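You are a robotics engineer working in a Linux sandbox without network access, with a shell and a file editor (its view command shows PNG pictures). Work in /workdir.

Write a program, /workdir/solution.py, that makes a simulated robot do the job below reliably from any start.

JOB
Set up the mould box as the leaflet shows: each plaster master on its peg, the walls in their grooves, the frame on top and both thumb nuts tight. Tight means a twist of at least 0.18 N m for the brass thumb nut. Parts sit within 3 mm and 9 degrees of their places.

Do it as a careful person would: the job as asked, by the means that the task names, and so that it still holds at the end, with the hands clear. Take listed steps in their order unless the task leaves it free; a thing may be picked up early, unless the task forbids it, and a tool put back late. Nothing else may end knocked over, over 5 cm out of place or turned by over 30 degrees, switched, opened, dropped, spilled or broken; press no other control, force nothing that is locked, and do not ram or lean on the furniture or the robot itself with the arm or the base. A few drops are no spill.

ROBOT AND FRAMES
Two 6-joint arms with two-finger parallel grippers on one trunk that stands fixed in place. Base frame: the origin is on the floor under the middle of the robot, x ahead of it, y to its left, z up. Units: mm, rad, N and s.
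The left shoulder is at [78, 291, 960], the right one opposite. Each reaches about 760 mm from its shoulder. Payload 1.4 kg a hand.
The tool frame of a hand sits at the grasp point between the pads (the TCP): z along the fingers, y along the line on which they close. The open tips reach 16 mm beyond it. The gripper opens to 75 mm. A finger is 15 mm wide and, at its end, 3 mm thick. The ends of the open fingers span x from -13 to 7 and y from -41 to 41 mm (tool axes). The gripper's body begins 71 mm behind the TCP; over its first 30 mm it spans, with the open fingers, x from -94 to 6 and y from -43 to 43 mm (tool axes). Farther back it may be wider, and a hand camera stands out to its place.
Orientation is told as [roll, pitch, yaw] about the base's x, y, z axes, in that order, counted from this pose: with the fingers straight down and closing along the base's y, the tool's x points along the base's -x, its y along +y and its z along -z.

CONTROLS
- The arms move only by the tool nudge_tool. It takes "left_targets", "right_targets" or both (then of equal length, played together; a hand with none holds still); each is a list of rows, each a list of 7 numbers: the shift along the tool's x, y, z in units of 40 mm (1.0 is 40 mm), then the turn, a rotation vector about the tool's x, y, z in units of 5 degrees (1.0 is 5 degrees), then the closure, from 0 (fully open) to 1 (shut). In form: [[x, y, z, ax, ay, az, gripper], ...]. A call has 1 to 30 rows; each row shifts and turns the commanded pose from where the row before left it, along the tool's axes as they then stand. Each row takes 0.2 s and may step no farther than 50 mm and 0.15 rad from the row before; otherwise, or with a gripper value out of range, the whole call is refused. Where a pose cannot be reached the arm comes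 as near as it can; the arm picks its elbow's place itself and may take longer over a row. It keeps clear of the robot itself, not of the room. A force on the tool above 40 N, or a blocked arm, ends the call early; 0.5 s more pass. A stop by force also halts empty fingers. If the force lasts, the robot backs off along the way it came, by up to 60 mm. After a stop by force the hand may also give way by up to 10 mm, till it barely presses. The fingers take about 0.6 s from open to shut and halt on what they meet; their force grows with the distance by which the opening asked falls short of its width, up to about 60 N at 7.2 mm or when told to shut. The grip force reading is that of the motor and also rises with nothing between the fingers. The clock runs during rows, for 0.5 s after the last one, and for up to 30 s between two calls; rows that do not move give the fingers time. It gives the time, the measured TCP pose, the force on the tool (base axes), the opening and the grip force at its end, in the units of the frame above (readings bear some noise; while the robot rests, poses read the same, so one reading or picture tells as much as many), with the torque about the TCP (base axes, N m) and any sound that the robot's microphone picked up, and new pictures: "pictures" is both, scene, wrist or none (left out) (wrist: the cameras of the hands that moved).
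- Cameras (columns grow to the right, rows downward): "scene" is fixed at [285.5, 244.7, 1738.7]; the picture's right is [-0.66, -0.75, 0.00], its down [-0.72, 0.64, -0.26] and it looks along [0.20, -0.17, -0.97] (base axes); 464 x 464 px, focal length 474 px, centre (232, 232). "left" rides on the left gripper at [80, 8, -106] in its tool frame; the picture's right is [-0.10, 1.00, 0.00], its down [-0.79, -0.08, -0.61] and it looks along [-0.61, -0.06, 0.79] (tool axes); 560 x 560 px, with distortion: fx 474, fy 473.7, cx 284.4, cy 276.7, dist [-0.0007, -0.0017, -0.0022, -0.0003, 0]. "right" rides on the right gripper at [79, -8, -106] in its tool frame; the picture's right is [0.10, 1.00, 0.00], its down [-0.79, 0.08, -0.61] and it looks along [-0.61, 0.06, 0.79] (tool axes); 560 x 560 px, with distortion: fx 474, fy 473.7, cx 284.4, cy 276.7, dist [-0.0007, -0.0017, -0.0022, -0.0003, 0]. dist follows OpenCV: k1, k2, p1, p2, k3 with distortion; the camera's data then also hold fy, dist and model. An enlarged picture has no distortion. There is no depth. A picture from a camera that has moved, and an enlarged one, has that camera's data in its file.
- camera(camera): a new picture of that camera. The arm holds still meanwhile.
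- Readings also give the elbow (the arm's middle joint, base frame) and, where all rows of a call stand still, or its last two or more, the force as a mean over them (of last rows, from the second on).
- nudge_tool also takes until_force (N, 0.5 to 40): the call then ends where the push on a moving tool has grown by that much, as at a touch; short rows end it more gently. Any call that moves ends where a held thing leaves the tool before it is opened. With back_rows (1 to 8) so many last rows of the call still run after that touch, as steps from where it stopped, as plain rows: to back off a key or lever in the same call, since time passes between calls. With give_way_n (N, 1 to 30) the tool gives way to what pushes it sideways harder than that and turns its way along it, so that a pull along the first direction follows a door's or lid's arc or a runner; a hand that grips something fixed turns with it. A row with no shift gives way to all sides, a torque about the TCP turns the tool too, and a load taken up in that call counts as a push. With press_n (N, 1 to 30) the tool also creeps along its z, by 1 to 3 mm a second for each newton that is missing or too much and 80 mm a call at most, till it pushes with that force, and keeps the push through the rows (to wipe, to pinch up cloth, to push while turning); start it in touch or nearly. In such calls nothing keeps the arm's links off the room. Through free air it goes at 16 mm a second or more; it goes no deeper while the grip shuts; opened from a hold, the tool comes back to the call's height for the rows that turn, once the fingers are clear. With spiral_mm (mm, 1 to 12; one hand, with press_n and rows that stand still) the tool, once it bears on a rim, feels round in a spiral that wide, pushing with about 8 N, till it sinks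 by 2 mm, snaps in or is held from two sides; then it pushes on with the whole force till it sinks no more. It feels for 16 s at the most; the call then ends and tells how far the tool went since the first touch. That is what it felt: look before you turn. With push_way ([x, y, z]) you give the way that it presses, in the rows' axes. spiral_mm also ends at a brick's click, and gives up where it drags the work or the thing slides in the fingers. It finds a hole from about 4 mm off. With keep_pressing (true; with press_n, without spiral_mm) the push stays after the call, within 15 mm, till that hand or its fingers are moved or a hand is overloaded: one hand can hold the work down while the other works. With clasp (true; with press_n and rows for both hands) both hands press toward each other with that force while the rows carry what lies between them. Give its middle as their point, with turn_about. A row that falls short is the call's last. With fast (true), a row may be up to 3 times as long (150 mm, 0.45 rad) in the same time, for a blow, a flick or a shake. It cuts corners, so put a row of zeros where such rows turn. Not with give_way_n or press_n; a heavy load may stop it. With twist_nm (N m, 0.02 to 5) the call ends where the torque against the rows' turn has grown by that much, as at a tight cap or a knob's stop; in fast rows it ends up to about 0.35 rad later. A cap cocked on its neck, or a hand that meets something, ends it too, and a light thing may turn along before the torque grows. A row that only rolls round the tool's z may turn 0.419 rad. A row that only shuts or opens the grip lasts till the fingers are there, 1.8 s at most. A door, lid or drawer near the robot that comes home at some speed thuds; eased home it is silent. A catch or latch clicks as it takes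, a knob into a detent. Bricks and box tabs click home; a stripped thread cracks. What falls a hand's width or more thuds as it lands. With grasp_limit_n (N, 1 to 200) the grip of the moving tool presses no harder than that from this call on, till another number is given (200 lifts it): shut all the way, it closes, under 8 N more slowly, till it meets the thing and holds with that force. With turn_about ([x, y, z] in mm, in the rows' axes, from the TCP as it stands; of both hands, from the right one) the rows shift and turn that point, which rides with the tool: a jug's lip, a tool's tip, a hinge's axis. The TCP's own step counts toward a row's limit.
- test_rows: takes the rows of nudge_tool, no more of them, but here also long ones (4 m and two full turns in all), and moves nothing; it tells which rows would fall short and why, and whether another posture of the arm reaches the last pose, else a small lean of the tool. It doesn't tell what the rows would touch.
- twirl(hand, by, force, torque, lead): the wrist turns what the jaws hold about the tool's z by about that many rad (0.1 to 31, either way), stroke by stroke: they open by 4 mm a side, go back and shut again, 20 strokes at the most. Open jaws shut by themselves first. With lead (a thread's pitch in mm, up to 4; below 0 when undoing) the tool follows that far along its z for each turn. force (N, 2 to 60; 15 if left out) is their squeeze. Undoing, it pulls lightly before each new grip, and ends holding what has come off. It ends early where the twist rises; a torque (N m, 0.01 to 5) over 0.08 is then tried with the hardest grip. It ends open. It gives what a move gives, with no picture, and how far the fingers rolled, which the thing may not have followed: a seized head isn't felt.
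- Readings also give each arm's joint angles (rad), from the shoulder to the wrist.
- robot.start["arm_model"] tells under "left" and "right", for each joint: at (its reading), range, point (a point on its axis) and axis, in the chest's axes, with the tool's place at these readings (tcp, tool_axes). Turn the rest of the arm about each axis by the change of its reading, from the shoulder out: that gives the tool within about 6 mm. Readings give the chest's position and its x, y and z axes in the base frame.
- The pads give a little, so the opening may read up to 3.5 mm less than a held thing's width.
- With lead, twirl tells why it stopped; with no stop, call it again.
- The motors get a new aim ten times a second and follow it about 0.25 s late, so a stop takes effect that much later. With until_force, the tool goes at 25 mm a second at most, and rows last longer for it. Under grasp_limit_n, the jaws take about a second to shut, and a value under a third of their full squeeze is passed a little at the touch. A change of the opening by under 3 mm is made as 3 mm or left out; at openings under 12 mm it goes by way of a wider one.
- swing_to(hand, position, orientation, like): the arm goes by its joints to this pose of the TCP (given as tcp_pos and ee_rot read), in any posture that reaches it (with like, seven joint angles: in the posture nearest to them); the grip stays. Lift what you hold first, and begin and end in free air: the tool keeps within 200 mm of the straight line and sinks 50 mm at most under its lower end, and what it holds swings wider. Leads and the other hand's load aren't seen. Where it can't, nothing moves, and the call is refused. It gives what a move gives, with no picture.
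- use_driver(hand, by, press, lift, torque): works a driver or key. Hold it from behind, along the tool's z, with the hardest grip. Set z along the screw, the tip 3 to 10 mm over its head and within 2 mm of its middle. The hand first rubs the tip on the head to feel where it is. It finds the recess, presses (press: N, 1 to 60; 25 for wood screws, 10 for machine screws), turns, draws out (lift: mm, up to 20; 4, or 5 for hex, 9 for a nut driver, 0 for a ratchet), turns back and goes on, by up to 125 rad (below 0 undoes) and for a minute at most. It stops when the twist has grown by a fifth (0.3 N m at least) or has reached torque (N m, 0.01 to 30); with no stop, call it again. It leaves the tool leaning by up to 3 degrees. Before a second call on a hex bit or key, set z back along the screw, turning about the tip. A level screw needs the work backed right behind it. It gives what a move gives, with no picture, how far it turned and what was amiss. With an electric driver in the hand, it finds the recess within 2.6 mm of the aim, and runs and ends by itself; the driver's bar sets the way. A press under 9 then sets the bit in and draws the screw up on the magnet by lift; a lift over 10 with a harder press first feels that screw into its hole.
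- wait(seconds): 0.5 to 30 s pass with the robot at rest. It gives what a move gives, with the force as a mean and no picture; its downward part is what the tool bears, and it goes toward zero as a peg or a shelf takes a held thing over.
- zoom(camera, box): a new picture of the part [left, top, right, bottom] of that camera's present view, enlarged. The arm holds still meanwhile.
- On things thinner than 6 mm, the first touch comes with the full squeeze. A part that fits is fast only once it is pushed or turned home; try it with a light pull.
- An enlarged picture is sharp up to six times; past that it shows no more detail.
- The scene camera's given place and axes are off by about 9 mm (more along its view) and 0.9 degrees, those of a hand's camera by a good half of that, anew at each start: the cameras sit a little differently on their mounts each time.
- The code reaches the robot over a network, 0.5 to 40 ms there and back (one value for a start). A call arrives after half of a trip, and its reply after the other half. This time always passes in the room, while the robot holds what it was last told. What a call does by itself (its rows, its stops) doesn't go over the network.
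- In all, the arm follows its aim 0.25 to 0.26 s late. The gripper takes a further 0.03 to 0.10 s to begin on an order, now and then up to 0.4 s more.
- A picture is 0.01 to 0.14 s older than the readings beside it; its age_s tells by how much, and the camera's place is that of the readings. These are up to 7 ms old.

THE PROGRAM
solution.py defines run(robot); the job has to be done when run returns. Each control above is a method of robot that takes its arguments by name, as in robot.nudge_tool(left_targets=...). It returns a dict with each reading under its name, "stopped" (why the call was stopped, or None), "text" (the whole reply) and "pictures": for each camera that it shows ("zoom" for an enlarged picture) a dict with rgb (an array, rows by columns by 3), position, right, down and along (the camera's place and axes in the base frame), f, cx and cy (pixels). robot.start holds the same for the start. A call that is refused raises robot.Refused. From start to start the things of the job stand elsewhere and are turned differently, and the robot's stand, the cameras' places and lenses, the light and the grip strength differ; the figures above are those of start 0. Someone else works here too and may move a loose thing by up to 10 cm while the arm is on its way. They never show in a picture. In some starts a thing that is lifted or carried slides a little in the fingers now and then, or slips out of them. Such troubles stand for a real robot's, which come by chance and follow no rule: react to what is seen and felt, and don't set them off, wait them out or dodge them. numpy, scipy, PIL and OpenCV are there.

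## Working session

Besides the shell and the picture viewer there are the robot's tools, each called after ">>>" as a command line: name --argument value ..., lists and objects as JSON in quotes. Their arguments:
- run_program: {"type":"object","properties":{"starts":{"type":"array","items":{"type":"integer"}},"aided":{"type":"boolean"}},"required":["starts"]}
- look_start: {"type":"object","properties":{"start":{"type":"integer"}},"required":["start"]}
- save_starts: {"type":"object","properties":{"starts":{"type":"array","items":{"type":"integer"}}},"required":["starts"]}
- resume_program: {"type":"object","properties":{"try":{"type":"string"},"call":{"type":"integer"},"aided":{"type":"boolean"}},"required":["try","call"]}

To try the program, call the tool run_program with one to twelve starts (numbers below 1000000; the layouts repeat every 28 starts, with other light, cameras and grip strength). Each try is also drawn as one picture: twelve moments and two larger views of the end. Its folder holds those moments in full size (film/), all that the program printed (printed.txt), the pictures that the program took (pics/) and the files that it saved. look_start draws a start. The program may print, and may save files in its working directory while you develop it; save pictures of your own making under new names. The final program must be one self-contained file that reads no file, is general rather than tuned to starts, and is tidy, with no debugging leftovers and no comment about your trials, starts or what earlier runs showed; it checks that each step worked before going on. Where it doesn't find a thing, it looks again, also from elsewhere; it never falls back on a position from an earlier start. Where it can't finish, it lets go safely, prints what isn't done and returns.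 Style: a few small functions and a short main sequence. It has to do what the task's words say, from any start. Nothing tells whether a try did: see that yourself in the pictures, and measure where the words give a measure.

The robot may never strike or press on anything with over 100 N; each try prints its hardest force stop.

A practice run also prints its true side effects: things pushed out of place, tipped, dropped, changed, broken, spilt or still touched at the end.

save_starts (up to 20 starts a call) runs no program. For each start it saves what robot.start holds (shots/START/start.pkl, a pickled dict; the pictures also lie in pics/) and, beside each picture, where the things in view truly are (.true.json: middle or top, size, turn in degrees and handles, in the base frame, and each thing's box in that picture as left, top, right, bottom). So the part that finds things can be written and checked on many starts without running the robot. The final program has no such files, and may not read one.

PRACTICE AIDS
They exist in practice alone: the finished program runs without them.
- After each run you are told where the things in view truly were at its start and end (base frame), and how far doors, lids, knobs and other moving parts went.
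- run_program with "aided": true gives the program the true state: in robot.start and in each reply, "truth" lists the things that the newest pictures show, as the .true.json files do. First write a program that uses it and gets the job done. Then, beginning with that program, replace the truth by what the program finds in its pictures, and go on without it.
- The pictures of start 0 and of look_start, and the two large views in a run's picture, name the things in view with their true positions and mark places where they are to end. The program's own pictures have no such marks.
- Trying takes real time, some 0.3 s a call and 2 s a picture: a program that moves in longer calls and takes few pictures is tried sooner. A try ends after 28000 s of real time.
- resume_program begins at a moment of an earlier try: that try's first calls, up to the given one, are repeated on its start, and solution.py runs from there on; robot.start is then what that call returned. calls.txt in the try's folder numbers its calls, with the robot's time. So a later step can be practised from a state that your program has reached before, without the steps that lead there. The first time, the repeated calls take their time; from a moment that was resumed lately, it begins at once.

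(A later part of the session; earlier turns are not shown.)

```bash
cd /workdir && wc -l src/*.py && cat dev/build.sh && cat src/a_base.py src/b_view.py
```

```text
  114 src/a_base.py
  182 src/b_view.py
  236 src/c_shape.py
  249 src/d_hand.py
   67 src/dbg.py
  126 src/e_find.py
  205 src/f_bench.py
  214 src/g_plan.py
  330 src/h_skills.py
   92 src/h_znuts.py
  145 src/i_main.py
 1960 total
#!/bin/bash
# build.sh [experiment file] : dev build with logging;  build.sh final : the clean program
cd /workdir
if [ "$1" = final ]; then cat src/[a-z]_*.py | grep -v '#dbg$' > solution.py
else cat src/[a-z]_*.py src/dbg.py $1 > solution.py; fi
python3 -m py_compile solution.py && rm -rf __pycache__
"""Sets up the mould box: masters on their pegs, walls, frame and thumb nuts.

All places are in the frame of the cutting mat, whose grid tells each wrist picture's true pose.
"""
import collections
import contextlib
import copy
import functools
import itertools

import cv2
import numpy as np
from numpy.linalg import inv
from scipy import fft
from scipy.optimize import linear_sum_assignment
from scipy.spatial import ConvexHull, cKDTree
from scipy.spatial.transform import Rotation

TABLE = 740.0
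MAT = 740.3
PITCH = 12.7
UP = np.array([0.0, 0.0, 1.0])
DOWN = np.diag([-1.0, 1.0, -1.0])


class Trouble(Exception):
    """A step could not be done."""


class Lost(Trouble):
    """A thing is not where it was."""


def expect(holds, otherwise, kind=Trouble):
    if not holds:
        raise kind(otherwise)


def best(fits):
    return max(fits, key=lambda found: found[1])


# ---------------------------------------------------------------- poses

def rot(vector):
    return cv2.Rodrigues(np.array(vector, float))[0]


def rotvec(R):
    return Rotation.from_matrix(R).as_rotvec()


def pose(p=(0, 0, 0), R=np.eye(3)):
    T = np.eye(4)
    T[:3, :3], T[:3, 3] = R, p
    return T


def flat(x, y, yaw=0.0, z=TABLE):
    """The pose of a thing that stands level, or an array of such poses."""
    x, y, c, s, z, o = np.broadcast_arrays(x, y, np.cos(yaw), np.sin(yaw), z, 0.0)
    return np.moveaxis([[c, -s, o, x], [s, c, o, y], [o, o, o + 1, z], [o, o, o, o + 1]], (0, 1), (-2, -1))


def spun(axis, angle):
    """A pose turned about axis 0, 1 or 2, or an array of such poses."""
    order = [*np.roll(range(3), axis + 1), 3]
    return flat(0, 0, angle, 0)[..., order, :][..., order]


def downward(p, yaw, lean=0.0):
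    """A tool pose; a lean above zero points the fingers away from the camera's side."""
    return pose(p, rot(UP * yaw) @ rot([0, -lean, 0]) @ DOWN)


def at(T, points):
    return np.asarray(points, float) @ T[:3, :3].T + T[:3, 3]


def raised(T, dz):
    return pose(UP * dz) @ T


def nudged(T, step):
    """T shifted and turned along its own axes."""
    return T @ pose(step[:3], rot(step[3:]))


def gap(A, B):
    """The shift and the turn from A to B, in the mat's axes."""
    return np.r_[B[:3, 3] - A[:3, 3], rotvec(B[:3, :3] @ A[:3, :3].T)]


def jacobian(pose_of, count):
    """How a pose shifts and turns with each of the numbers that it depends on, near zero."""
    return np.array([gap(pose_of(0 * e), pose_of(e)) * 1e4 for e in 1e-4 * np.eye(count)]).T


def yaw_of(T):
    return np.arctan2(-T[..., 0, 1], T[..., 1, 1])


def levelled(T, z):
    return flat(*T[:2, 3], yaw_of(T), z)


def wrap(x, period=2 * np.pi):
    return x - np.round(x / period) * period


def norm(v):
    return np.linalg.norm(v, axis=-1)


# ---------------------------------------------------------------- pictures

class View:
    """A picture, its lens and its camera's pose T."""

    def __init__(self, picture):
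        self.rgb = picture["rgb"]
        self.f = picture["f"]
        self.K = np.array([[self.f, 0, picture["cx"] - 0.5],
                           [0, picture.get("fy", self.f), picture["cy"] - 0.5], [0, 0, 1]])
        self.dist = np.array(picture.get("dist", np.zeros(5)), float)
        axes = np.array([picture["right"], picture["down"], picture["along"]]).T
        self.T = pose(picture["position"], Rotation.from_matrix(axes).as_matrix())
        blurred = cv2.GaussianBlur(self.rgb.astype("f4"), (0, 0), 0.7)
        self.smooth = cv2.morphologyEx(blurred, cv2.MORPH_OPEN, cv2.getStructuringElement(cv2.MORPH_ELLIPSE, (5, 5)))
        self.hand, self.lines = [], np.zeros((0, 3))

    def hide_hand(self, mount, width, load=()):
        """Notes what the fingers, their rail and the solids of a load hide."""
        solids = [at(inv(mount), s) for s in [CORNERS * [67, 120, 20] + [-45.5, 0, -89.5], *finger_solids(width, FINGER_BACK, 1), *load]]
        self.hand = [hull_planes(solid) for solid in solids]
        self.clear = np.pad(np.ones((548, 548), "f4"), 6)
        for solid in solids:
            cv2.fillConvexPoly(self.clear, cv2.convexHull(self.pixels(solid).astype("i4")), 0)
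        self.clear = cv2.erode(self.clear, np.ones((9, 9)))

    def shows(self, points, solids=()):
        local = at(inv(self.T), points)
        shown = (abs(self.pixels(local) - 279.5) < 273).all(1) & (local[:, 2] > 20)
        shown[shown] = ~hidden(np.zeros(3), local[shown], self.hand) & ~hidden(self.T[:3, 3], points[shown], solids)
        return shown

    def rays(self, pixels):
        p = cv2.undistortPoints(np.asarray(pixels, float).reshape(-1, 1, 2), self.K, self.dist)
        return np.c_[p.reshape(-1, 2), np.ones(len(p))]

    def pixels(self, points):
        """Where points, given in the camera's axes, show."""
        depth = np.maximum(points[..., 2], 5.0)
        x, y = points[..., 0] / depth, points[..., 1] / depth
        k1, k2, p1, p2, _ = self.dist
        r = np.minimum(x * x + y * y, 2)
        k = 1 + k1 * r + k2 * r * r
        bent = np.stack([x * k + 2 * p1 * x * y + p2 * (r + 2 * x * x),
                         y * k + p1 * (r + 2 * y * y) + 2 * p2 * x * y], -1)
        return bent * np.diag(self.K)[:2] + self.K[:2, 2]

    def project(self, points):
        return self.pixels(at(inv(self.T), points))

    def ground(self, pixels, z=TABLE):
        d = self.rays(pixels) @ self.T[:3, :3].T
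        return self.T[:3, 3] + d * ((z - self.T[2, 3]) / np.minimum(d[:, 2:], -1e-3))

    def sample(self, image, pixels):
        p = np.asarray(pixels, np.float32)
        grid = p.reshape(len(p), -1, 2)
        found = cv2.remap(image, grid, None, cv2.INTER_LINEAR, borderMode=cv2.BORDER_REPLICATE)
        return found.reshape(p.shape[:-1] + image.shape[2:])


def line_bits(rgb):
    """Short straight pieces of the mat's lines: middle, direction, strength and length."""
    g = cv2.GaussianBlur(np.log(rgb.astype("f4").mean(2) + 12), (0, 0), 1.3)
    gy, gx = np.gradient(g)
    gxy, gxx = np.gradient(gx)
    gyy = np.gradient(gy, axis=0)
    half = np.hypot((gxx - gyy) / 2, gxy)
    across, along = (gxx + gyy) / 2 - half, (gxx + gyy) / 2 + half
    angle = 0.5 * np.arctan2(-2 * gxy, gyy - gxx)
    nx, ny = np.cos(angle), np.sin(angle)
    t = -(gx * nx + gy * ny) / np.minimum(across, -1e-6)
    colour = cv2.GaussianBlur(rgb.astype("f4"), (0, 0), 2)
    ridge = (across < -0.004) & (abs(along) < -0.25 * across) & (np.maximum(abs(t * nx), abs(t * ny)) < 0.55)
    ridge &= np.ptp(colour, axis=2) < 0.35 * colour.max(2) + 4
    ridge[:4] = ridge[-4:] = ridge[:, :4] = ridge[:, -4:] = False
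    label = cv2.connectedComponents(ridge.astype("u1"))[1]
    v, u = np.nonzero(label)
    bit = np.unique(label[v, u] * 1000 + u // 24 * 30 + v // 24, return_inverse=True)[1]
    count = np.bincount(bit)

    def mean(values):
        return np.bincount(bit, values) / count

    x, y = u + (t * nx)[v, u], v + (t * ny)[v, u]
    dx, dy = x - mean(x)[bit], y - mean(y)[bit]
    xx, yy, xy = mean(dx * dx), mean(dy * dy), mean(dx * dy)
    slope = 0.5 * np.arctan2(2 * xy, xx - yy)
    keep = (count >= 4) & ((xx + yy) / 2 - np.hypot((xx - yy) / 2, xy) < 0.15)
    return (np.c_[mean(x), mean(y)][keep], np.c_[np.cos(slope), np.sin(slope)][keep],
            mean(-across[v, u])[keep], count[keep])


class Grid:
    """The mat's lines as one picture shows them, and the camera pose R, C that lays them on the grid."""

    def __init__(self, view):
        self.f, self.R, self.C = view.f, view.T[:3, :3].copy(), view.T[:3, 3].copy()
        pixels, tangent, strength, count = line_bits(view.rgb)
        rays = view.rays(pixels)
        normal = np.cross(rays, view.rays(pixels + tangent) - rays) @ self.R.T
        d = rays @ self.R.T
        coarse = (self.C[2] - MAT) * norm(d) / np.maximum(d[:, 2] ** 2, 1e-6) / self.f
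        weight = np.minimum(strength / 0.02, 1) * np.minimum(count / 12, 1) * (d[:, 2] < -0.15) * (coarse < 2)
        angle = np.arctan2(normal[:, 1], normal[:, 0])
        turn = np.angle((weight * np.exp(4j * angle)).sum()) / 4
        self.R = rot(-UP * turn) @ self.R
        keep = (weight > 0) & (np.cos(4 * (angle - turn)) > 0.6)
        self.family = (np.cos(2 * (angle - turn)) < 0).astype(int)[keep]
        self.rays, self.weight, self.strength = rays[keep], weight[keep], strength[keep]

    def places(self):
        """Each bit's coordinate across its line, its derivatives by the pose, and its scatter."""
        d, height = self.rays @ self.R.T, self.C[2] - MAT
        slope = d[np.arange(len(d)), self.family] / -d[:, 2]
        by_shift = np.eye(3)[self.family]
        by_shift[:, 2] = slope
        by_ray = by_shift * (height / -d[:, 2:])
        scatter = np.hypot(norm((by_ray @ self.R)[:, :2]) / self.f / 2, 0.3)
        return self.C[self.family] + height * slope, np.c_[by_shift, np.cross(d, by_ray)], scatter

    def improve(self, miss, J, weight, scale, damping):
        w = weight / (1 + (miss / scale) ** 2) ** 2
        H = (J.T * w) @ J
        step = -np.linalg.solve(H + np.diag([1e-2] * 3 + [damping] * 3), (J.T * w) @ miss)
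        self.C, self.R = self.C + step[:3], rot(step[3:]) @ self.R
        return H

    def fit_spacing(self):
        """Tilt and height from the spacing of ever more distant pairs of bits."""
        d = self.rays @ self.R.T
        tree = cKDTree(np.c_[d[:, :2] * (self.C[2] - MAT) / -d[:, 2:], self.family * 1e4])
        for radius in (20, 40, 80, 160):
            pairs = tree.query_pairs(radius, output_type="ndarray")
            a, b = np.random.default_rng(0).permutation(pairs)[:4000].T
            for scale in (5, 3, 2, 1.5):
                x, J, scatter = self.places()
                s = np.hypot(scatter[a], scatter[b])
                self.improve(wrap(x[a] - x[b], PITCH) / s, (J[a] - J[b]) / s[:, None],
                             self.weight[a] * self.weight[b], scale, 1e3)

    def fit_lines(self):
        """The whole pose; returns its information matrix and which bits lie on lines."""
        x, J, scatter = self.places()
        phase = self.weight / scatter ** 2 * np.exp(2j * np.pi * x / PITCH)
        for k in (0, 1):
            self.C[k] -= np.angle(phase[self.family == k].sum()) / (2 * np.pi) * PITCH
        for scale in (4, 3, 2.5, 2, 2):
            x, J, scatter = self.places()
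            miss = wrap(x, PITCH) / scatter
            H = self.improve(miss, J / scatter[:, None], self.weight, scale, 1e-2)
        return H, abs(miss) < 2

    def count_lines(self, good, guess):
        """Every fourth line is bold: that and the guessed place tell which line is which."""
        line = np.round(self.places()[0] / PITCH) % 4
        for k in (0, 1):
            sets = [self.strength[good & (self.family == k) & (line == j)] for j in range(4)]
            bold = np.array([np.minimum(s, 0.08).mean() if len(s) > 3 else np.nan for s in sets])
            clear = not np.isnan(bold).any() and bold.max() > 1.2 * np.sort(bold)[-2]
            if clear:
                self.C[k] -= np.argmax(bold) * PITCH
            self.C[k] = guess[k] + wrap(self.C[k] - guess[k], PITCH * (4 if clear else 1))


def mat_pose(view):
    """The camera's true pose near view.T and its information matrix, or None if too little grid shows."""
    grid = Grid(view)
    if np.bincount(grid.family, minlength=2).min() < 12:
        return None
    grid.fit_spacing()
    H, good = grid.fit_lines()
    grid.count_lines(good, view.T[:3, 3])
    view.grid = (int(good.sum()), round(float(grid.weight[good].sum() / grid.weight.sum()), 2))  #dbg
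    if good.sum() < 40 or grid.weight[good].sum() < 0.5 * grid.weight.sum():
        return None
    d = grid.rays @ grid.R.T
    places = grid.C[:2] + d[:, :2] * (grid.C[2] - MAT) / -d[:, 2:]
    view.lines = np.c_[places, grid.family][good & (grid.weight > 0.15)]
    return pose(grid.C, grid.R), H
```

```bash
cd /workdir && cat src/c_shape.py src/d_hand.py
```

```text
# ---------------------------------------------------------------- shapes

GREY = np.array([[1, 1, 1]]) / 3
PLASTER = np.array([[1, 1, 1], [6, 0, -6], [-0.4, -0.4, -0.4]]) / 3
BLUE = np.array([[0, 0, 1], [-1, 0, 1]])
BRASS = np.array([[0.5, 0.5, 0], [0.7, 0.5, -1.2]])
WOOD = np.array([[1, 0, -1]])
METAL = np.array([[1, 1, 1], [-0.5, -0.5, -0.5]]) / 3
CORNERS = np.array(list(itertools.product((-1, 1), repeat=3)))


def oblong(a, b):
    return [(-a, -b), (a, -b), (a, b), (-a, b)]


def ring(radius, count, x=0.0):
    turn = (np.arange(count) + 0.5) * 2 * np.pi / count
    return np.c_[x + radius * np.cos(turn), radius * np.sin(turn)]


def mirrored(half):
    """An outline from its half at x > 0."""
    return [*half, *[(-x, y) for x, y in half[::-1]]]


def block(a, b, low, high, x=0.0, y=0.0):
    """A box as its middle and its half sizes."""
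    return np.array([[x, y, (low + high) / 2], [a, b, (high - low) / 2]])


def segment(a, b, out, first, second):
    """Points along an edge, each with its direction, its outward side and its two faces' normals."""
    a, b = np.array(a, float), np.array(b, float)
    length = norm(b - a)
    count = int(np.clip(length / 1.5, 1, 12 + length / 5))
    share = 0.5 + (np.arange(count) - (count - 1) / 2) / count * max(1 - 1.5 / length, 0)
    return [np.array([a + s * (b - a), (b - a) / length, out, first, second]) for s in share]


def prism(outline, high, low=None):
    """The edges of an upright prism with an anticlockwise outline; without low, of its top alone."""
    corner = np.c_[outline, np.zeros(len(outline))]
    after = np.roll(corner, -1, 0)
    side = np.cross(after - corner, UP) / norm(after - corner)[:, None]
    edges = [e for a, b, n in zip(corner, after, side) for e in segment(a + UP * high, b + UP * high, n, UP, n)]
    for a, b, n, before in zip(corner, after, side, np.roll(side, 1, 0)) if low is not None else ():
        edges += segment(a + UP * low, b + UP * low, -UP, -UP, n)
        edges += segment(a + UP * low, a + UP * high, n + before, before, n)
    return edges


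def skin(box, step=5.0):
    """Points on the top and the sides of a box."""
    axes = [np.linspace(-1, 1, int(2 * half / step) + 2) for half in box[1]]
    points = np.stack(np.meshgrid(*axes), -1).reshape(-1, 3)
    return box[0] + box[1] * points[(abs(points[:, :2]).max(1) == 1) | (points[:, 2] == 1)]


class Shape:
    """Edges that show in pictures, the colours that tell them, and boxes that stand for the bulk.

    Plain edges show from all sides, rim edges only where they bound the shape's outline.
    """

    def __init__(self, plain, rim, boxes, colours, period, rough=0.0):
        self.edges, self.rim = np.array(plain + rim), np.arange(len(plain + rim)) >= len(plain)
        self.boxes, self.colours, self.period, self.rough = np.array(boxes), colours, period, rough
        corners = (self.boxes[:, None, 0] + self.boxes[:, None, 1] * CORNERS).reshape(-1, 3)
        self.size, self.skin = corners.max(0), np.concatenate([skin(box) for box in self.boxes])


def wall_shape(outline, half):
    """The short edges at a wall's ends count several times, since they alone tell its height in the hand."""
    top, flanks = prism(outline, 44), prism(oblong(half, 3), 44, 0)[len(prism(oblong(half, 3), 44)):]
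    top, flanks = (edges + 3 * [e for e in edges if abs(e[1, 1]) > 0.9 and abs(e[0, 0]) > half - 1] for edges in (top, flanks))
    return top, flanks, [block(half, 3, 0, 44)], BLUE


def plaster(outlines, boxes, period):
    """The masters' edges are rounded, so their outline lies a little inside their boxes."""
    return Shape([], sum((prism(o, high - 0.5, low + 0.5) for o, low, high in outlines), []), boxes, PLASTER, period, 0.4)


GROOVE_FLOOR, PLATE_TOP, PEG_TOP, WALL_TOP, FRAME_TOP, STUD_TOP = 8.0, 14.0, 20.0, 52.0, 58.0, 72.0
STUD_X, THREAD, REST_TOP, SLOT_FLOOR, SLOTS = 81.0, 6.0, 14.0, 5.0, (63, 21, -21, -63)
GROOVE = mirrored([(68.5, -42.5), (68.5, -35.5), (62.5, -35.5), (62.5, 35.5), (68.5, 35.5), (68.5, 42.5)])
NOTCHED = mirrored([(55.5, -3), (55.5, -0.5), (62.5, -0.5), (62.5, -3), (68, -3), (68, 3)])
PLATE = Shape(prism(oblong(98, 62), 14) + prism(GROOVE[::-1], 14) + prism(oblong(55.5, 35.5), 14), [],
              [block(98, 62, 0, 14), block(3, 3, 14, 72, -81), block(3, 3, 14, 72, 81)], GREY, 2 * np.pi)
LONG_WALL = Shape(*wall_shape(NOTCHED, 68), 2 * np.pi)
SHORT_WALL = Shape(*wall_shape(oblong(38, 3), 38), np.pi)
FRAME = Shape(prism(mirrored([(68, -46), (68, -15), (92, -15), (92, 15), (68, 15), (68, 46)]), 6)
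              + prism(oblong(53, 33)[::-1], 6) + prism(ring(3.75, 8, 81)[::-1], 6) + prism(ring(3.75, 8, -81)[::-1], 6), [],
              [block(68, 6.5, 0, 6, 0, 39.5 * s) for s in (1, -1)] + [block(7.5, 46, 0, 6, 60.5 * s) for s in (1, -1)]
              + [block(12, 15, 0, 6, 80 * s) for s in (1, -1)], METAL, np.pi)
NUT = Shape(prism(ring(14, 12), 15) + prism(ring(3.4, 8)[::-1], 15), [], [block(12, 12, 0, 15)], BRASS, np.pi / 6)
HOLDER = Shape(prism(oblong(50, 85), 19), [], [block(50, 85, 0, 19)], WOOD, np.pi)
REST = Shape(prism(oblong(66, 6), 5), [], [block(6, 50, 0, 14, 60 * s) for s in (1, -1)] + [block(66, 6, 0, 5)], WOOD, np.pi)
WALL_BLOCK = plaster([(oblong(18.6, 6.1), 0, 19)], [block(19, 6.5, 0, 19)], np.pi)
DOUBLE_STEP = plaster([(oblong(12.1, 12.1), 0, 12), (np.add(oblong(12.1, 5.85), (0, 6.25)), 11, 22)],
                      [block(12.5, 12.5, 0, 12), block(12.5, 6.25, 12, 22, 0, 6.25)], 2 * np.pi)
COLUMN = Shape([], prism(ring(10.7, 48), 24, 0), [block(9, 9, 0, 24)], PLASTER, np.pi / 6, 0.3)
FLOOR = plaster([(oblong(12.1, 12.1), 0, 12)], [block(12.5, 12.5, 0, 12)], np.pi / 2)
SMALL_SHAPES = (WALL_BLOCK, DOUBLE_STEP, COLUMN, FLOOR, NUT)
KINDS = [("plate", PLATE), ("holder", HOLDER), ("rest", REST), ("frame", FRAME), *[("long wall", LONG_WALL)] * 2,
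         *[("short wall", SHORT_WALL)] * 2, ("wall block", WALL_BLOCK), ("double step", DOUBLE_STEP), ("column", COLUMN),
         ("floor square", FLOOR), *[("thumb nut", NUT)] * 2]

FINGER_Z = np.array([16, 15, 10, 0, -10, -20, -30, -40, -57, -71])
FINGER_BACK = np.array([-5, -6, -10.9, -19.2, -25.4, -31.8, -36.7, -48, -75, -94])
FINGER_THICK = np.array([2.6, 2.8, 3.6, 5.45, 7.1, 11.1, 15.4, 19.5, 27, 30])


def finger_outline(width):
    """The edges of the fingers as the hand's camera sees them."""
    edges = []
    for s in (1, -1):
        inner = np.c_[FINGER_BACK, np.zeros(10), FINGER_Z][5::-1]
        outer = np.c_[np.full(10, 6), FINGER_THICK, FINGER_Z][:8]
        line = (np.r_[inner, [[6, 0, 16]], outer] + [0, width / 2, 0]) * [1, s, 1]
        outs = [(0, -s, 0)] * 6 + [(1, 0, 1)] + [(0, s, 0)] * 7
        for a, b, out in zip(line, line[1:], outs):
            edges += segment(a, b, out, -UP, -UP)
    return Shape(edges, [], [block(0, 0, 0, 0)], -GREY, 0)


def finger_solids(width, backs, margin=0.0):
    """The corners of convex pieces that make up the fingers, in tool axes; behind the pads they stand farther apart."""
    levels = np.c_[FINGER_Z + margin, backs - margin, FINGER_THICK + margin]
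    return [np.array([(x, s * (width / 2 + y), z) for z, back, thick in levels[part]
                      for x in (6 + margin, back) for y in (inner * margin, thick)])
            for s in (1, -1) for part, inner in ((slice(0, 5), -0.6), (slice(4, 7), -0.6), (slice(6, 10), 1.2))]


def hull_planes(corners):
    return np.unique(ConvexHull(corners).equations.round(4), axis=0)


def box_planes(T, box):
    normals = np.r_[T[:3, :3].T, -T[:3, :3].T]
    return np.c_[normals, -normals @ at(T, box[0]) - np.tile(box[1], 2)]


def hidden(eye, points, solids, beyond=1.0):
    """Which points lie behind a solid, given by its planes."""
    found = np.zeros(len(points), bool)
    for planes in solids:
        rate, room = (points - eye) @ planes[:, :3].T, -(planes[:, :3] @ eye + planes[:, 3])
        t = room / np.where(abs(rate) < 1e-9, 1e-9, rate)
        found |= np.where(rate < 0, t, 0).max(1) < np.where(rate >= 0, t, beyond).min(1).clip(None, beyond)
    return found


# ---------------------------------------------------------------- laying shapes on pictures

def visible_edges(shape, T, view, solids):
    """Which edge points of a shape show in a view."""
    eye, P = at(inv(T), view.T[:3, 3]), shape.edges[:, 0]
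    facing = np.einsum("nfk,nk->nf", shape.edges[:, 3:], eye - P) > 0
    shown = facing.any(1) & ~(shape.rim & facing.all(1))
    own = [box_planes(np.eye(4), box - [[0], [1.7]]) for box in shape.boxes]
    shown[shown & shape.rim] = ~hidden(eye, P[shown & shape.rim], own, 9)
    shown[shown] = view.shows(at(T, P[shown]), solids)
    return shown


def edge_misses(shape, T, view, shown, reach):
    """For edge points: their places, how their pixels move, the way (px) to the likeliest edge, its contrast."""
    P, along, out = at(T, shape.edges[shown, 0]), *(shape.edges[shown, k] @ T[:3, :3].T for k in (1, 2))
    u = view.project(P)
    tangent = view.project(P + along) - u
    tangent /= norm(tangent)[:, None] + 1e-9
    normal = tangent[:, ::-1] * [1, -1]
    moves = np.stack([((view.project(P + e * 0.1) - u) * normal).sum(1) * 10 for e in np.eye(3)], 1)
    sign = np.where((moves * out).sum(1) < 0, -1, 1)[:, None]
    normal, moves = normal * sign, moves * sign
    span = max(reach * np.median(norm(moves)), 2.0)
    step = max(0.5, span / 16)
    offsets = np.arange(-int(span / step) - 5, int(span / step) + 6) * step
    line = u[:, None] + offsets[:, None] * normal[:, None]
    profile = sum(view.sample(view.smooth, line + k * tangent[:, None]) for k in (-1.5, 0, 1.5)) / 3
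    level = profile.mean(2)
    tones = profile @ shape.colours.T
    drop = (tones[:, :-4] + tones[:, 1:-3] - tones[:, 3:-1] - tones[:, 4:]).max(2) / 2
    offsets, floor = offsets[3:-3], np.minimum(level[:, 1:-5], level[:, 5:-1])
    before, middle, after = drop[:, :-2], drop[:, 1:-1], drop[:, 2:]
    contrast = np.maximum(middle, 0) / (np.maximum(middle, 0) + 0.15 * floor + 5)
    merit = contrast ** 2 * (middle >= before) * (middle >= after) * np.exp(-0.7 * (offsets / span) ** 2)
    best = np.arange(len(P)), merit.argmax(1)
    bend = np.minimum(before + after - 2 * middle, -1e-6)[best]
    miss = offsets[best[1]] + step * np.clip((before - after)[best] / (2 * bend), -1, 1)
    return P, moves, miss, contrast[best] * (merit[best] > 0), np.hypot(0.7, (0.1 + shape.rough) * norm(moves))


def fit(shape, T, views, spread, reach=4.0, solids=(), about=None, riders=()):
    """The pose near T that lays a shape on the views' edges, and which share of its edges is found there.

    The spread tells how far it may shift along and turn about the axes of the pose about.
    Riders (shape, place on it, solids that may hide it) move with it and count too.
    """
    about = T if about is None else about
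    spread, held, change = np.array(spread, float), inv(about) @ T, np.zeros(6)
    reaches = [r for r in reach * 0.6 ** np.arange(8) if r > 1.2] + [1.2, 1.0]
    for k, r in enumerate(reaches):
        if k in (0, len(reaches) - 2):
            sights = [(s, place, v, visible_edges(s, T @ place, v, hiding))
                      for s, place, hiding in [(shape, np.eye(4), solids), *riders] for v in views]
        found = [edge_misses(s, T @ place, v, shown, r) for s, place, v, shown in sights if shown.sum() > 3]
        if sum(len(f[0]) for f in found) < 12:
            return T, 0.0
        P, moves, miss, contrast, noise = map(np.concatenate, zip(*found))
        pivot = nudged(about, change)
        push = moves @ pivot[:3, :3]
        J = np.c_[push, np.cross(at(inv(pivot), P), push)] * spread
        step = np.zeros(6)
        for wide in (0.6, 0.35, 0.25):
            outlying = (miss - J @ step) / np.maximum(noise, wide * r * norm(moves))
            weight = 0.3 * (contrast / noise / (1 + outlying ** 2)) ** 2
            step = np.linalg.solve((J.T * weight) @ J + np.eye(6), (J.T * weight) @ miss - change / np.maximum(spread, 1e-9))
        change = change + step * spread
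        T = nudged(about, change) @ held
    agrees = np.exp(-0.5 * ((miss - J @ step) / (1.3 * noise)) ** 2)
    return T, float((agrees * np.minimum(contrast / 0.6, 1)).sum() / max(len(P), 28))


def true_mount(views, mount):
    """The camera's true place on the hand, from the open fingers' outline in the mean of several views."""
    mean = copy.copy(views[0])
    mean.smooth = (np.mean([np.log(v.smooth + 10) for v in views], axis=0) - 3) * 110
    mean.T, mean.hand, shape = mount, [], finger_outline(JAW)
    shifts = [mount[:3, :3] @ (x, y, 0) for x in (-6, 0, 6) for y in (-6, 0, 6)]
    fits = [fit(shape, pose(s), [mean], [5, 5, 5, 0.006, 0.006, 0.006], 6, about=mount) for s in shifts]
    T, score = best(fits)
    return inv(T) @ mount, score


# ---------------------------------------------------------------- arms

UPPER_ARM, FOREARM, ELBOW_BEND, WRIST = 264.0, 252.26, 0.24, 74.0
TOOL_OFFSET = np.array([44.0, 0.0, 166.3])
LOWEST = np.array([-2.5, -1.45, 0.1, -1.50, 0.3, -2.02])
HIGHEST = np.array([2.9, 2.0, 2.95, 1.50, 2.85, 2.02])
STICTION = np.array([0.008, 0.027, 0.011, 0.013, 0.013, 0.013])
MOST_STICTION = np.array([0.028, 0.05, 0.028, 0.028, 0.028, 0.028])
SAG = np.array([0.0, 0.004, 0.0, 0.0, 0.0, 0.0])
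LOOSENESS = np.r_[0.003, 0.004, 0.004, 0.008, 0.006, 0.006]
JAW = 75.0
HAND_POINTS, NEAREST = np.array([(-40, 0, -85, 1), (88, 0, -145, 1), (-44, 0, -166, 1)]).T, np.array([242, 178, 215])


def forward(q, side):
    """The tool's poses for joint angles q; side is 1 for the left arm, -1 for the right."""
    turn, shoulder, elbow, wrist, swing, roll = np.moveaxis(q, -1, 0)
    links = (UPPER_ARM, shoulder), (FOREARM, shoulder + elbow - ELBOW_BEND), (WRIST, shoulder + elbow + wrist)
    r, z = (sum(length * part(angle) for length, angle in links) for part in (np.sin, np.cos))
    arm = flat(60, 300 * side, -side * turn, 960 + z) @ flat(20 + r, 0, 0, 0) @ spun(1, links[2][1] - np.pi)
    return arm @ spun(0, side * (swing - np.pi / 2)) @ spun(2, side * roll) @ pose(DOWN @ TOOL_OFFSET, DOWN)


def inverse(T, side):
    """Joint angles for tool poses, and how far (mm) the arm is from being stretched out."""
    R = T[..., :3, :3]
    x, y, z = np.moveaxis(T[..., :3, 3] - R @ TOOL_OFFSET - [60, 300 * side, 960], -1, 0)
    heading = np.arctan2(y, x)
    R = flat(0, 0, -heading)[..., :3, :3] @ R
    pitch, swing = np.arctan2(R[..., 0, 2], R[..., 2, 2]) % (2 * np.pi), np.arcsin(np.clip(R[..., 1, 2], -1, 1))
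    r, z = np.hypot(x, y) - 20 - WRIST * np.sin(pitch), z - WRIST * np.cos(pitch)
    span = np.hypot(r, z)
    elbow = np.arccos(np.clip((span ** 2 - UPPER_ARM ** 2 - FOREARM ** 2) / (2 * UPPER_ARM * FOREARM), -1, 0.99))
    shoulder = np.arctan2(r, z) - np.arctan2(FOREARM * np.sin(elbow), UPPER_ARM + FOREARM * np.cos(elbow))
    q = [-side * heading, shoulder, elbow + ELBOW_BEND, pitch - shoulder - elbow - ELBOW_BEND,
         np.pi / 2 + side * swing, side * np.arctan2(-R[..., 1, 0], R[..., 1, 1])]
    return np.stack(q, -1), UPPER_ARM + FOREARM - span


class Arm:
    """One arm: where its tool truly is, and moves that allow for the friction of its joints."""

    def __init__(self, robot, name):
        self.robot, self.name, self.side = robot, name, 1 if name == "left" else -1
        self.closure, self.lead, self.kick, self.idle_twists = 0.0, 0.8 * STICTION, STICTION.copy(), [0.12]
        self.read(robot.start)
        self.mount = inv(self.told) @ View(robot.start["pictures"][name]).T
        self.error = np.zeros(15)
        self.doubt = np.diag(np.r_[0.012, 0.012, 0.012, 0.04, 0.03, 0.05, 20, 20, 3, [4] * 3, [0.008] * 3] ** 2)
        self.seen_at, self.aim, self.failed = self.q, self.told, []

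    def read(self, reply):
        def get(key):
            return np.array(reply[f"{self.name}_{key}"], float)

        self.told = pose(get("tcp_pos"), Rotation.from_euler("xyz", get("ee_rot")).as_matrix() @ DOWN)
        self.width, self.push = float(get("width")), np.r_[get("force"), get("torque")]
        q = np.delete(get("joint angles"), 2)
        trust = np.array([10, 10, 10, 2e3, 2e3, 2e3])
        J = jacobian(lambda change: forward(q + change, self.side), 6) * trust[:, None]
        self.q = q + np.linalg.solve(J.T @ J + np.eye(6) * 1600 ** 2, J.T @ (gap(forward(q, self.side), self.told) * trust))

    # The error holds six joint offsets, a shift of the arm's foot and a pose error of the tool.

    def true_pose(self, q, error=None):
        e = self.error if error is None else error
        return nudged(pose(e[6:9]) @ forward(q + e[:6], self.side), e[9:])

    def joints(self, T):
        e = self.error
        q, spare = inverse(pose(-e[6:9]) @ T @ inv(nudged(np.eye(4), e[9:])), self.side)
        return q - e[:6], spare

    @property
    def tool(self):
        return self.true_pose(self.q)

    T = tool

    def slack(self, T):
        """How easily the arm takes poses: below zero they are out of reach."""
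        q, spare = self.joints(T)
        return np.min([spare - 1.3, 200 * np.minimum(q - LOWEST, HIGHEST - q).min(-1), 2 * self.off_trunk(q)], axis=0)

    def off_trunk(self, q):
        """How much nearer to its own trunk the robot lets the hand come."""
        return (forward(q, self.side)[..., 0, :] @ HAND_POINTS - NEAREST).min(-1)

    @contextlib.contextmanager
    def attempt(self, T):
        """Notes a tool pose at which a step goes wrong."""
        self.failed.append(T)
        yield
        self.failed.pop()

    def correct(self, J, miss, noise):
        """A Kalman step on the error."""
        gain = self.doubt @ J.T @ inv(J @ self.doubt @ J.T + noise)
        self.error = self.error + gain @ miss
        self.doubt = self.doubt - gain @ J @ self.doubt

    def calibrate(self, views):
        """Finds where the camera truly sits from the open fingers in these views."""
        mount, score = true_mount(views, self.mount)
        note(self.name, "mount", (inv(self.mount) @ mount)[:3, 3], score)  #dbg
        self.error[9:] = gap(np.eye(4), nudged(np.eye(4), self.error[9:]) @ self.mount @ inv(mount))
        self.mount = mount
        self.correct(np.eye(15)[9:], -self.error[9:], np.diag(np.r_[[1.0] * 3, [0.006] * 3] ** 2))
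        for view in views:
            view.hide_hand(mount, JAW)

    def learn(self, camera, information):
        """Corrects the error by a true pose of the camera."""
        moved = np.minimum(abs(self.q - self.seen_at) / 0.03 + 0.3, 1) + abs(self.q - self.seen_at)
        self.doubt[:6, :6] += np.diag((LOOSENESS * moved) ** 2)
        self.seen_at = self.q
        J = jacobian(lambda change: self.true_pose(self.q, self.error + change) @ self.mount, 15)
        self.correct(J, gap(self.tool @ self.mount, camera), 0.2 * inv(information + 1e-6 * np.eye(6)))

    def look(self):
        """A picture from the hand's camera, placed by the mat's grid."""
        return self.place_view(View(self.robot.camera(camera=self.name)["pictures"][self.name]))

    def place_view(self, view):
        view.T = self.tool @ self.mount
        found = mat_pose(view)
        before = view.T  #dbg
        if found:
            self.learn(*found)
        view.T = self.tool @ self.mount
        view.hide_hand(self.mount, self.width)
        keep_view(self, view, before, found)  #dbg
        return view

    def ease(self):
        """Commands the pose that the arm has, in absolute terms, so that the aim is known afterwards."""
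        self.aim = forward(self.q - SAG, self.side)
        angles = Rotation.from_matrix(self.aim[:3, :3] @ DOWN).as_euler("xyz")
        before = self.q  #dbg
        self.read(self.robot.swing_to(hand=self.name, position=self.aim[:3, 3].tolist(), orientation=angles.tolist(),
                                      like=np.insert(self.q, 2, 0).tolist()))
        if abs(self.q - before).max() > 0.01: note(" EASE", ((self.q - before) * 1e3).astype(int))  #dbg

    def rows(self, aims):
        rows = []
        for q in aims:
            T = forward(q - SAG, self.side)
            whole = gap(self.aim, T)
            parts = int(max(norm(whole[:3]) / 49, norm(whole[3:]) / 0.148)) + 1
            for _ in range(parts):
                R = self.aim[:3, :3]
                step = np.r_[R.T @ whole[:3], R.T @ whole[3:]] / parts
                rows.append([*(step[:3] / 40).tolist(), *(np.degrees(step[3:]) / 5).tolist(), self.closure])
                self.aim = nudged(self.aim, step)
        return rows

    def play(self, aims, **options):
        """Commands these joint angles one after the other."""
        rows = self.rows(aims)
        for k in range(0, len(rows), 30):
            reply = self.robot.nudge_tool(**{f"{self.name}_targets": rows[k:k + 30]}, **options)
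            self.read(reply)
            if reply["stopped"] or "out of reach" in reply["text"]:
                note("STOP")  #dbg
                self.ease()
                expect(not reply["stopped"], f"the {self.name} hand lost its load or met something", Lost)
                return False
        return True

    def grind(self, path):
        """Follows joint angles from the first on, and keeps up the push that they make."""
        self.play(path[1:] + np.clip(np.diff(path, axis=0) / 0.001, -1, 1) * self.lead)

    def follow(self, path, free=True):
        """Follows joint angles with each joint led by its friction, which a move in free air helps to tell."""
        path = np.array([self.q, *path])
        way = np.clip(np.diff(path, axis=0) / 0.003, -1, 1)
        led, last = path[1:] + way * self.lead, path[-1] - path[-2]
        done = self.play([*led[:-1], *(led[-1] - s * last for s in (0.4, 0.1, 0)), path[-1]])
        if done and free:
            over = (self.q - path[-1]) * way[-1] * (abs(last) > 0.006)
            self.lead = np.clip(self.lead - 0.3 * over, 0.3 * STICTION, MOST_STICTION)
            _MOVES.append((self.name, path[-1], last, self.q - path[-1], self.lead))  #dbg
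        return done

    def towards(self, T):
        """The joint angles that come nearest to a pose."""
        return np.clip(self.joints(pose((max(-self.off_trunk(self.joints(T)[0]), 0), 0, 0)) @ T)[0], LOWEST, HIGHEST)

    def line(self, T, start=None, step=25.0):
        """Joint angles along the straight way to a pose."""
        start = self.tool if start is None else start
        whole = gap(start, T)
        count = int(max(norm(whole[:3]) / step, norm(whole[3:]) / 0.1)) + 1
        return [self.towards(pose(start[:3, 3] + s * whole[:3], rot(s * whole[3:]) @ start[:3, :3]))
                for s in np.arange(1, count + 1) / count]

    def arc(self, T, start, fine=1):
        """Joint angles along a sweep to a pose, with the height changing evenly."""
        first, last = self.towards(start), self.towards(T)
        count = int(fine * max(norm(gap(start, T)[:3]) / 38, abs(last - first).max() / 0.125)) + 1
        path = []
        for s in np.r_[np.arange(1, count) / count, 1 - 0.25 / count, 1]:
            between = self.true_pose(first + s * (last - first))
            between[2, 3] = start[2, 3] + s * (T[2, 3] - start[2, 3])
            path.append(self.towards(between))
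        return path

    def go(self, T, step=20.0, free=True):
        done = self.follow(self.line(T, step=step), free)
        note(" go", gap(self.tool, T)[:3], ((self.q - self.joints(T)[0]) * 1e3).astype(int))  #dbg
        return done

    def settle(self, T, point=(0, 0, 0), within=(0.4, 1.5, 0.015), tries=5):
        """Pulses the joints till a point of the tool is where pose T has it: sideways, in height, in turn."""
        limits = np.array([within[0], within[0], within[1], within[2], within[2], within[2]])
        for _ in range(tries):
            miss = gap(self.tool @ pose(point), T @ pose(point)) / limits
            if max(norm(miss[:2]), abs(miss[2:]).max()) < 1:
                return True
            J = jacobian(lambda change: self.true_pose(self.q + change) @ pose(point), 6) / limits[:, None]
            free = np.ones(6, bool)
            for least in ([0, 0.005, 0, 0, 0, 0], [0.002, 0.005, 0.006, 0, 0, 0], [0.002, 0.005, 0.006, 0.001, 0.001, 0.002], 0):
                change = np.zeros(6)
                change[free] = np.linalg.solve(J[:, free].T @ J[:, free] + 1e3 * np.eye(free.sum()), J[:, free].T @ miss)
                free &= abs(change) >= least
            goal = self.q + change
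            led = goal + np.sign(change) * self.kick
            self.play([led, led, goal])
            short = np.sign(change) * (goal - self.q)
            self.kick = np.clip(self.kick + short * np.where(short > 0.8 * abs(change), 0.7, 0.3), 0.5 * STICTION, MOST_STICTION)
            note(" pulse", (miss * limits)[:3], (change * 1e3).astype(int), ((self.q - goal) * 1e3).astype(int))  #dbg
        return False

    def stir(self, T, size):
        """Presses toward a pose while the wrist feels round in a spiral."""
        q = self.towards(T)
        q += np.sign(q - self.towards(raised(T, 10))) * self.lead * [0, 1, 1, 0, 0, 0]
        angle = np.arange(1, 25) * np.pi / 4
        spiral = np.c_[np.zeros((24, 3)), 0.7 * np.cos(angle), np.sin(angle), 0.5 * np.sin(1.5 * angle)]
        self.play([*(q + size * np.minimum(0.4 + angle / 20, 1)[:, None] * spiral), q])

    def grip(self, width, **options):
        self.closure = float(np.clip(1 - width / JAW, 0, 1))
        reply = self.robot.nudge_tool(**{f"{self.name}_targets": [[0] * 6 + [self.closure]]}, **options)
        self.read(reply)
        if width < 70: note(" grip", width, "->", self.width, reply[f"{self.name}_grasp_force"])  #dbg
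```

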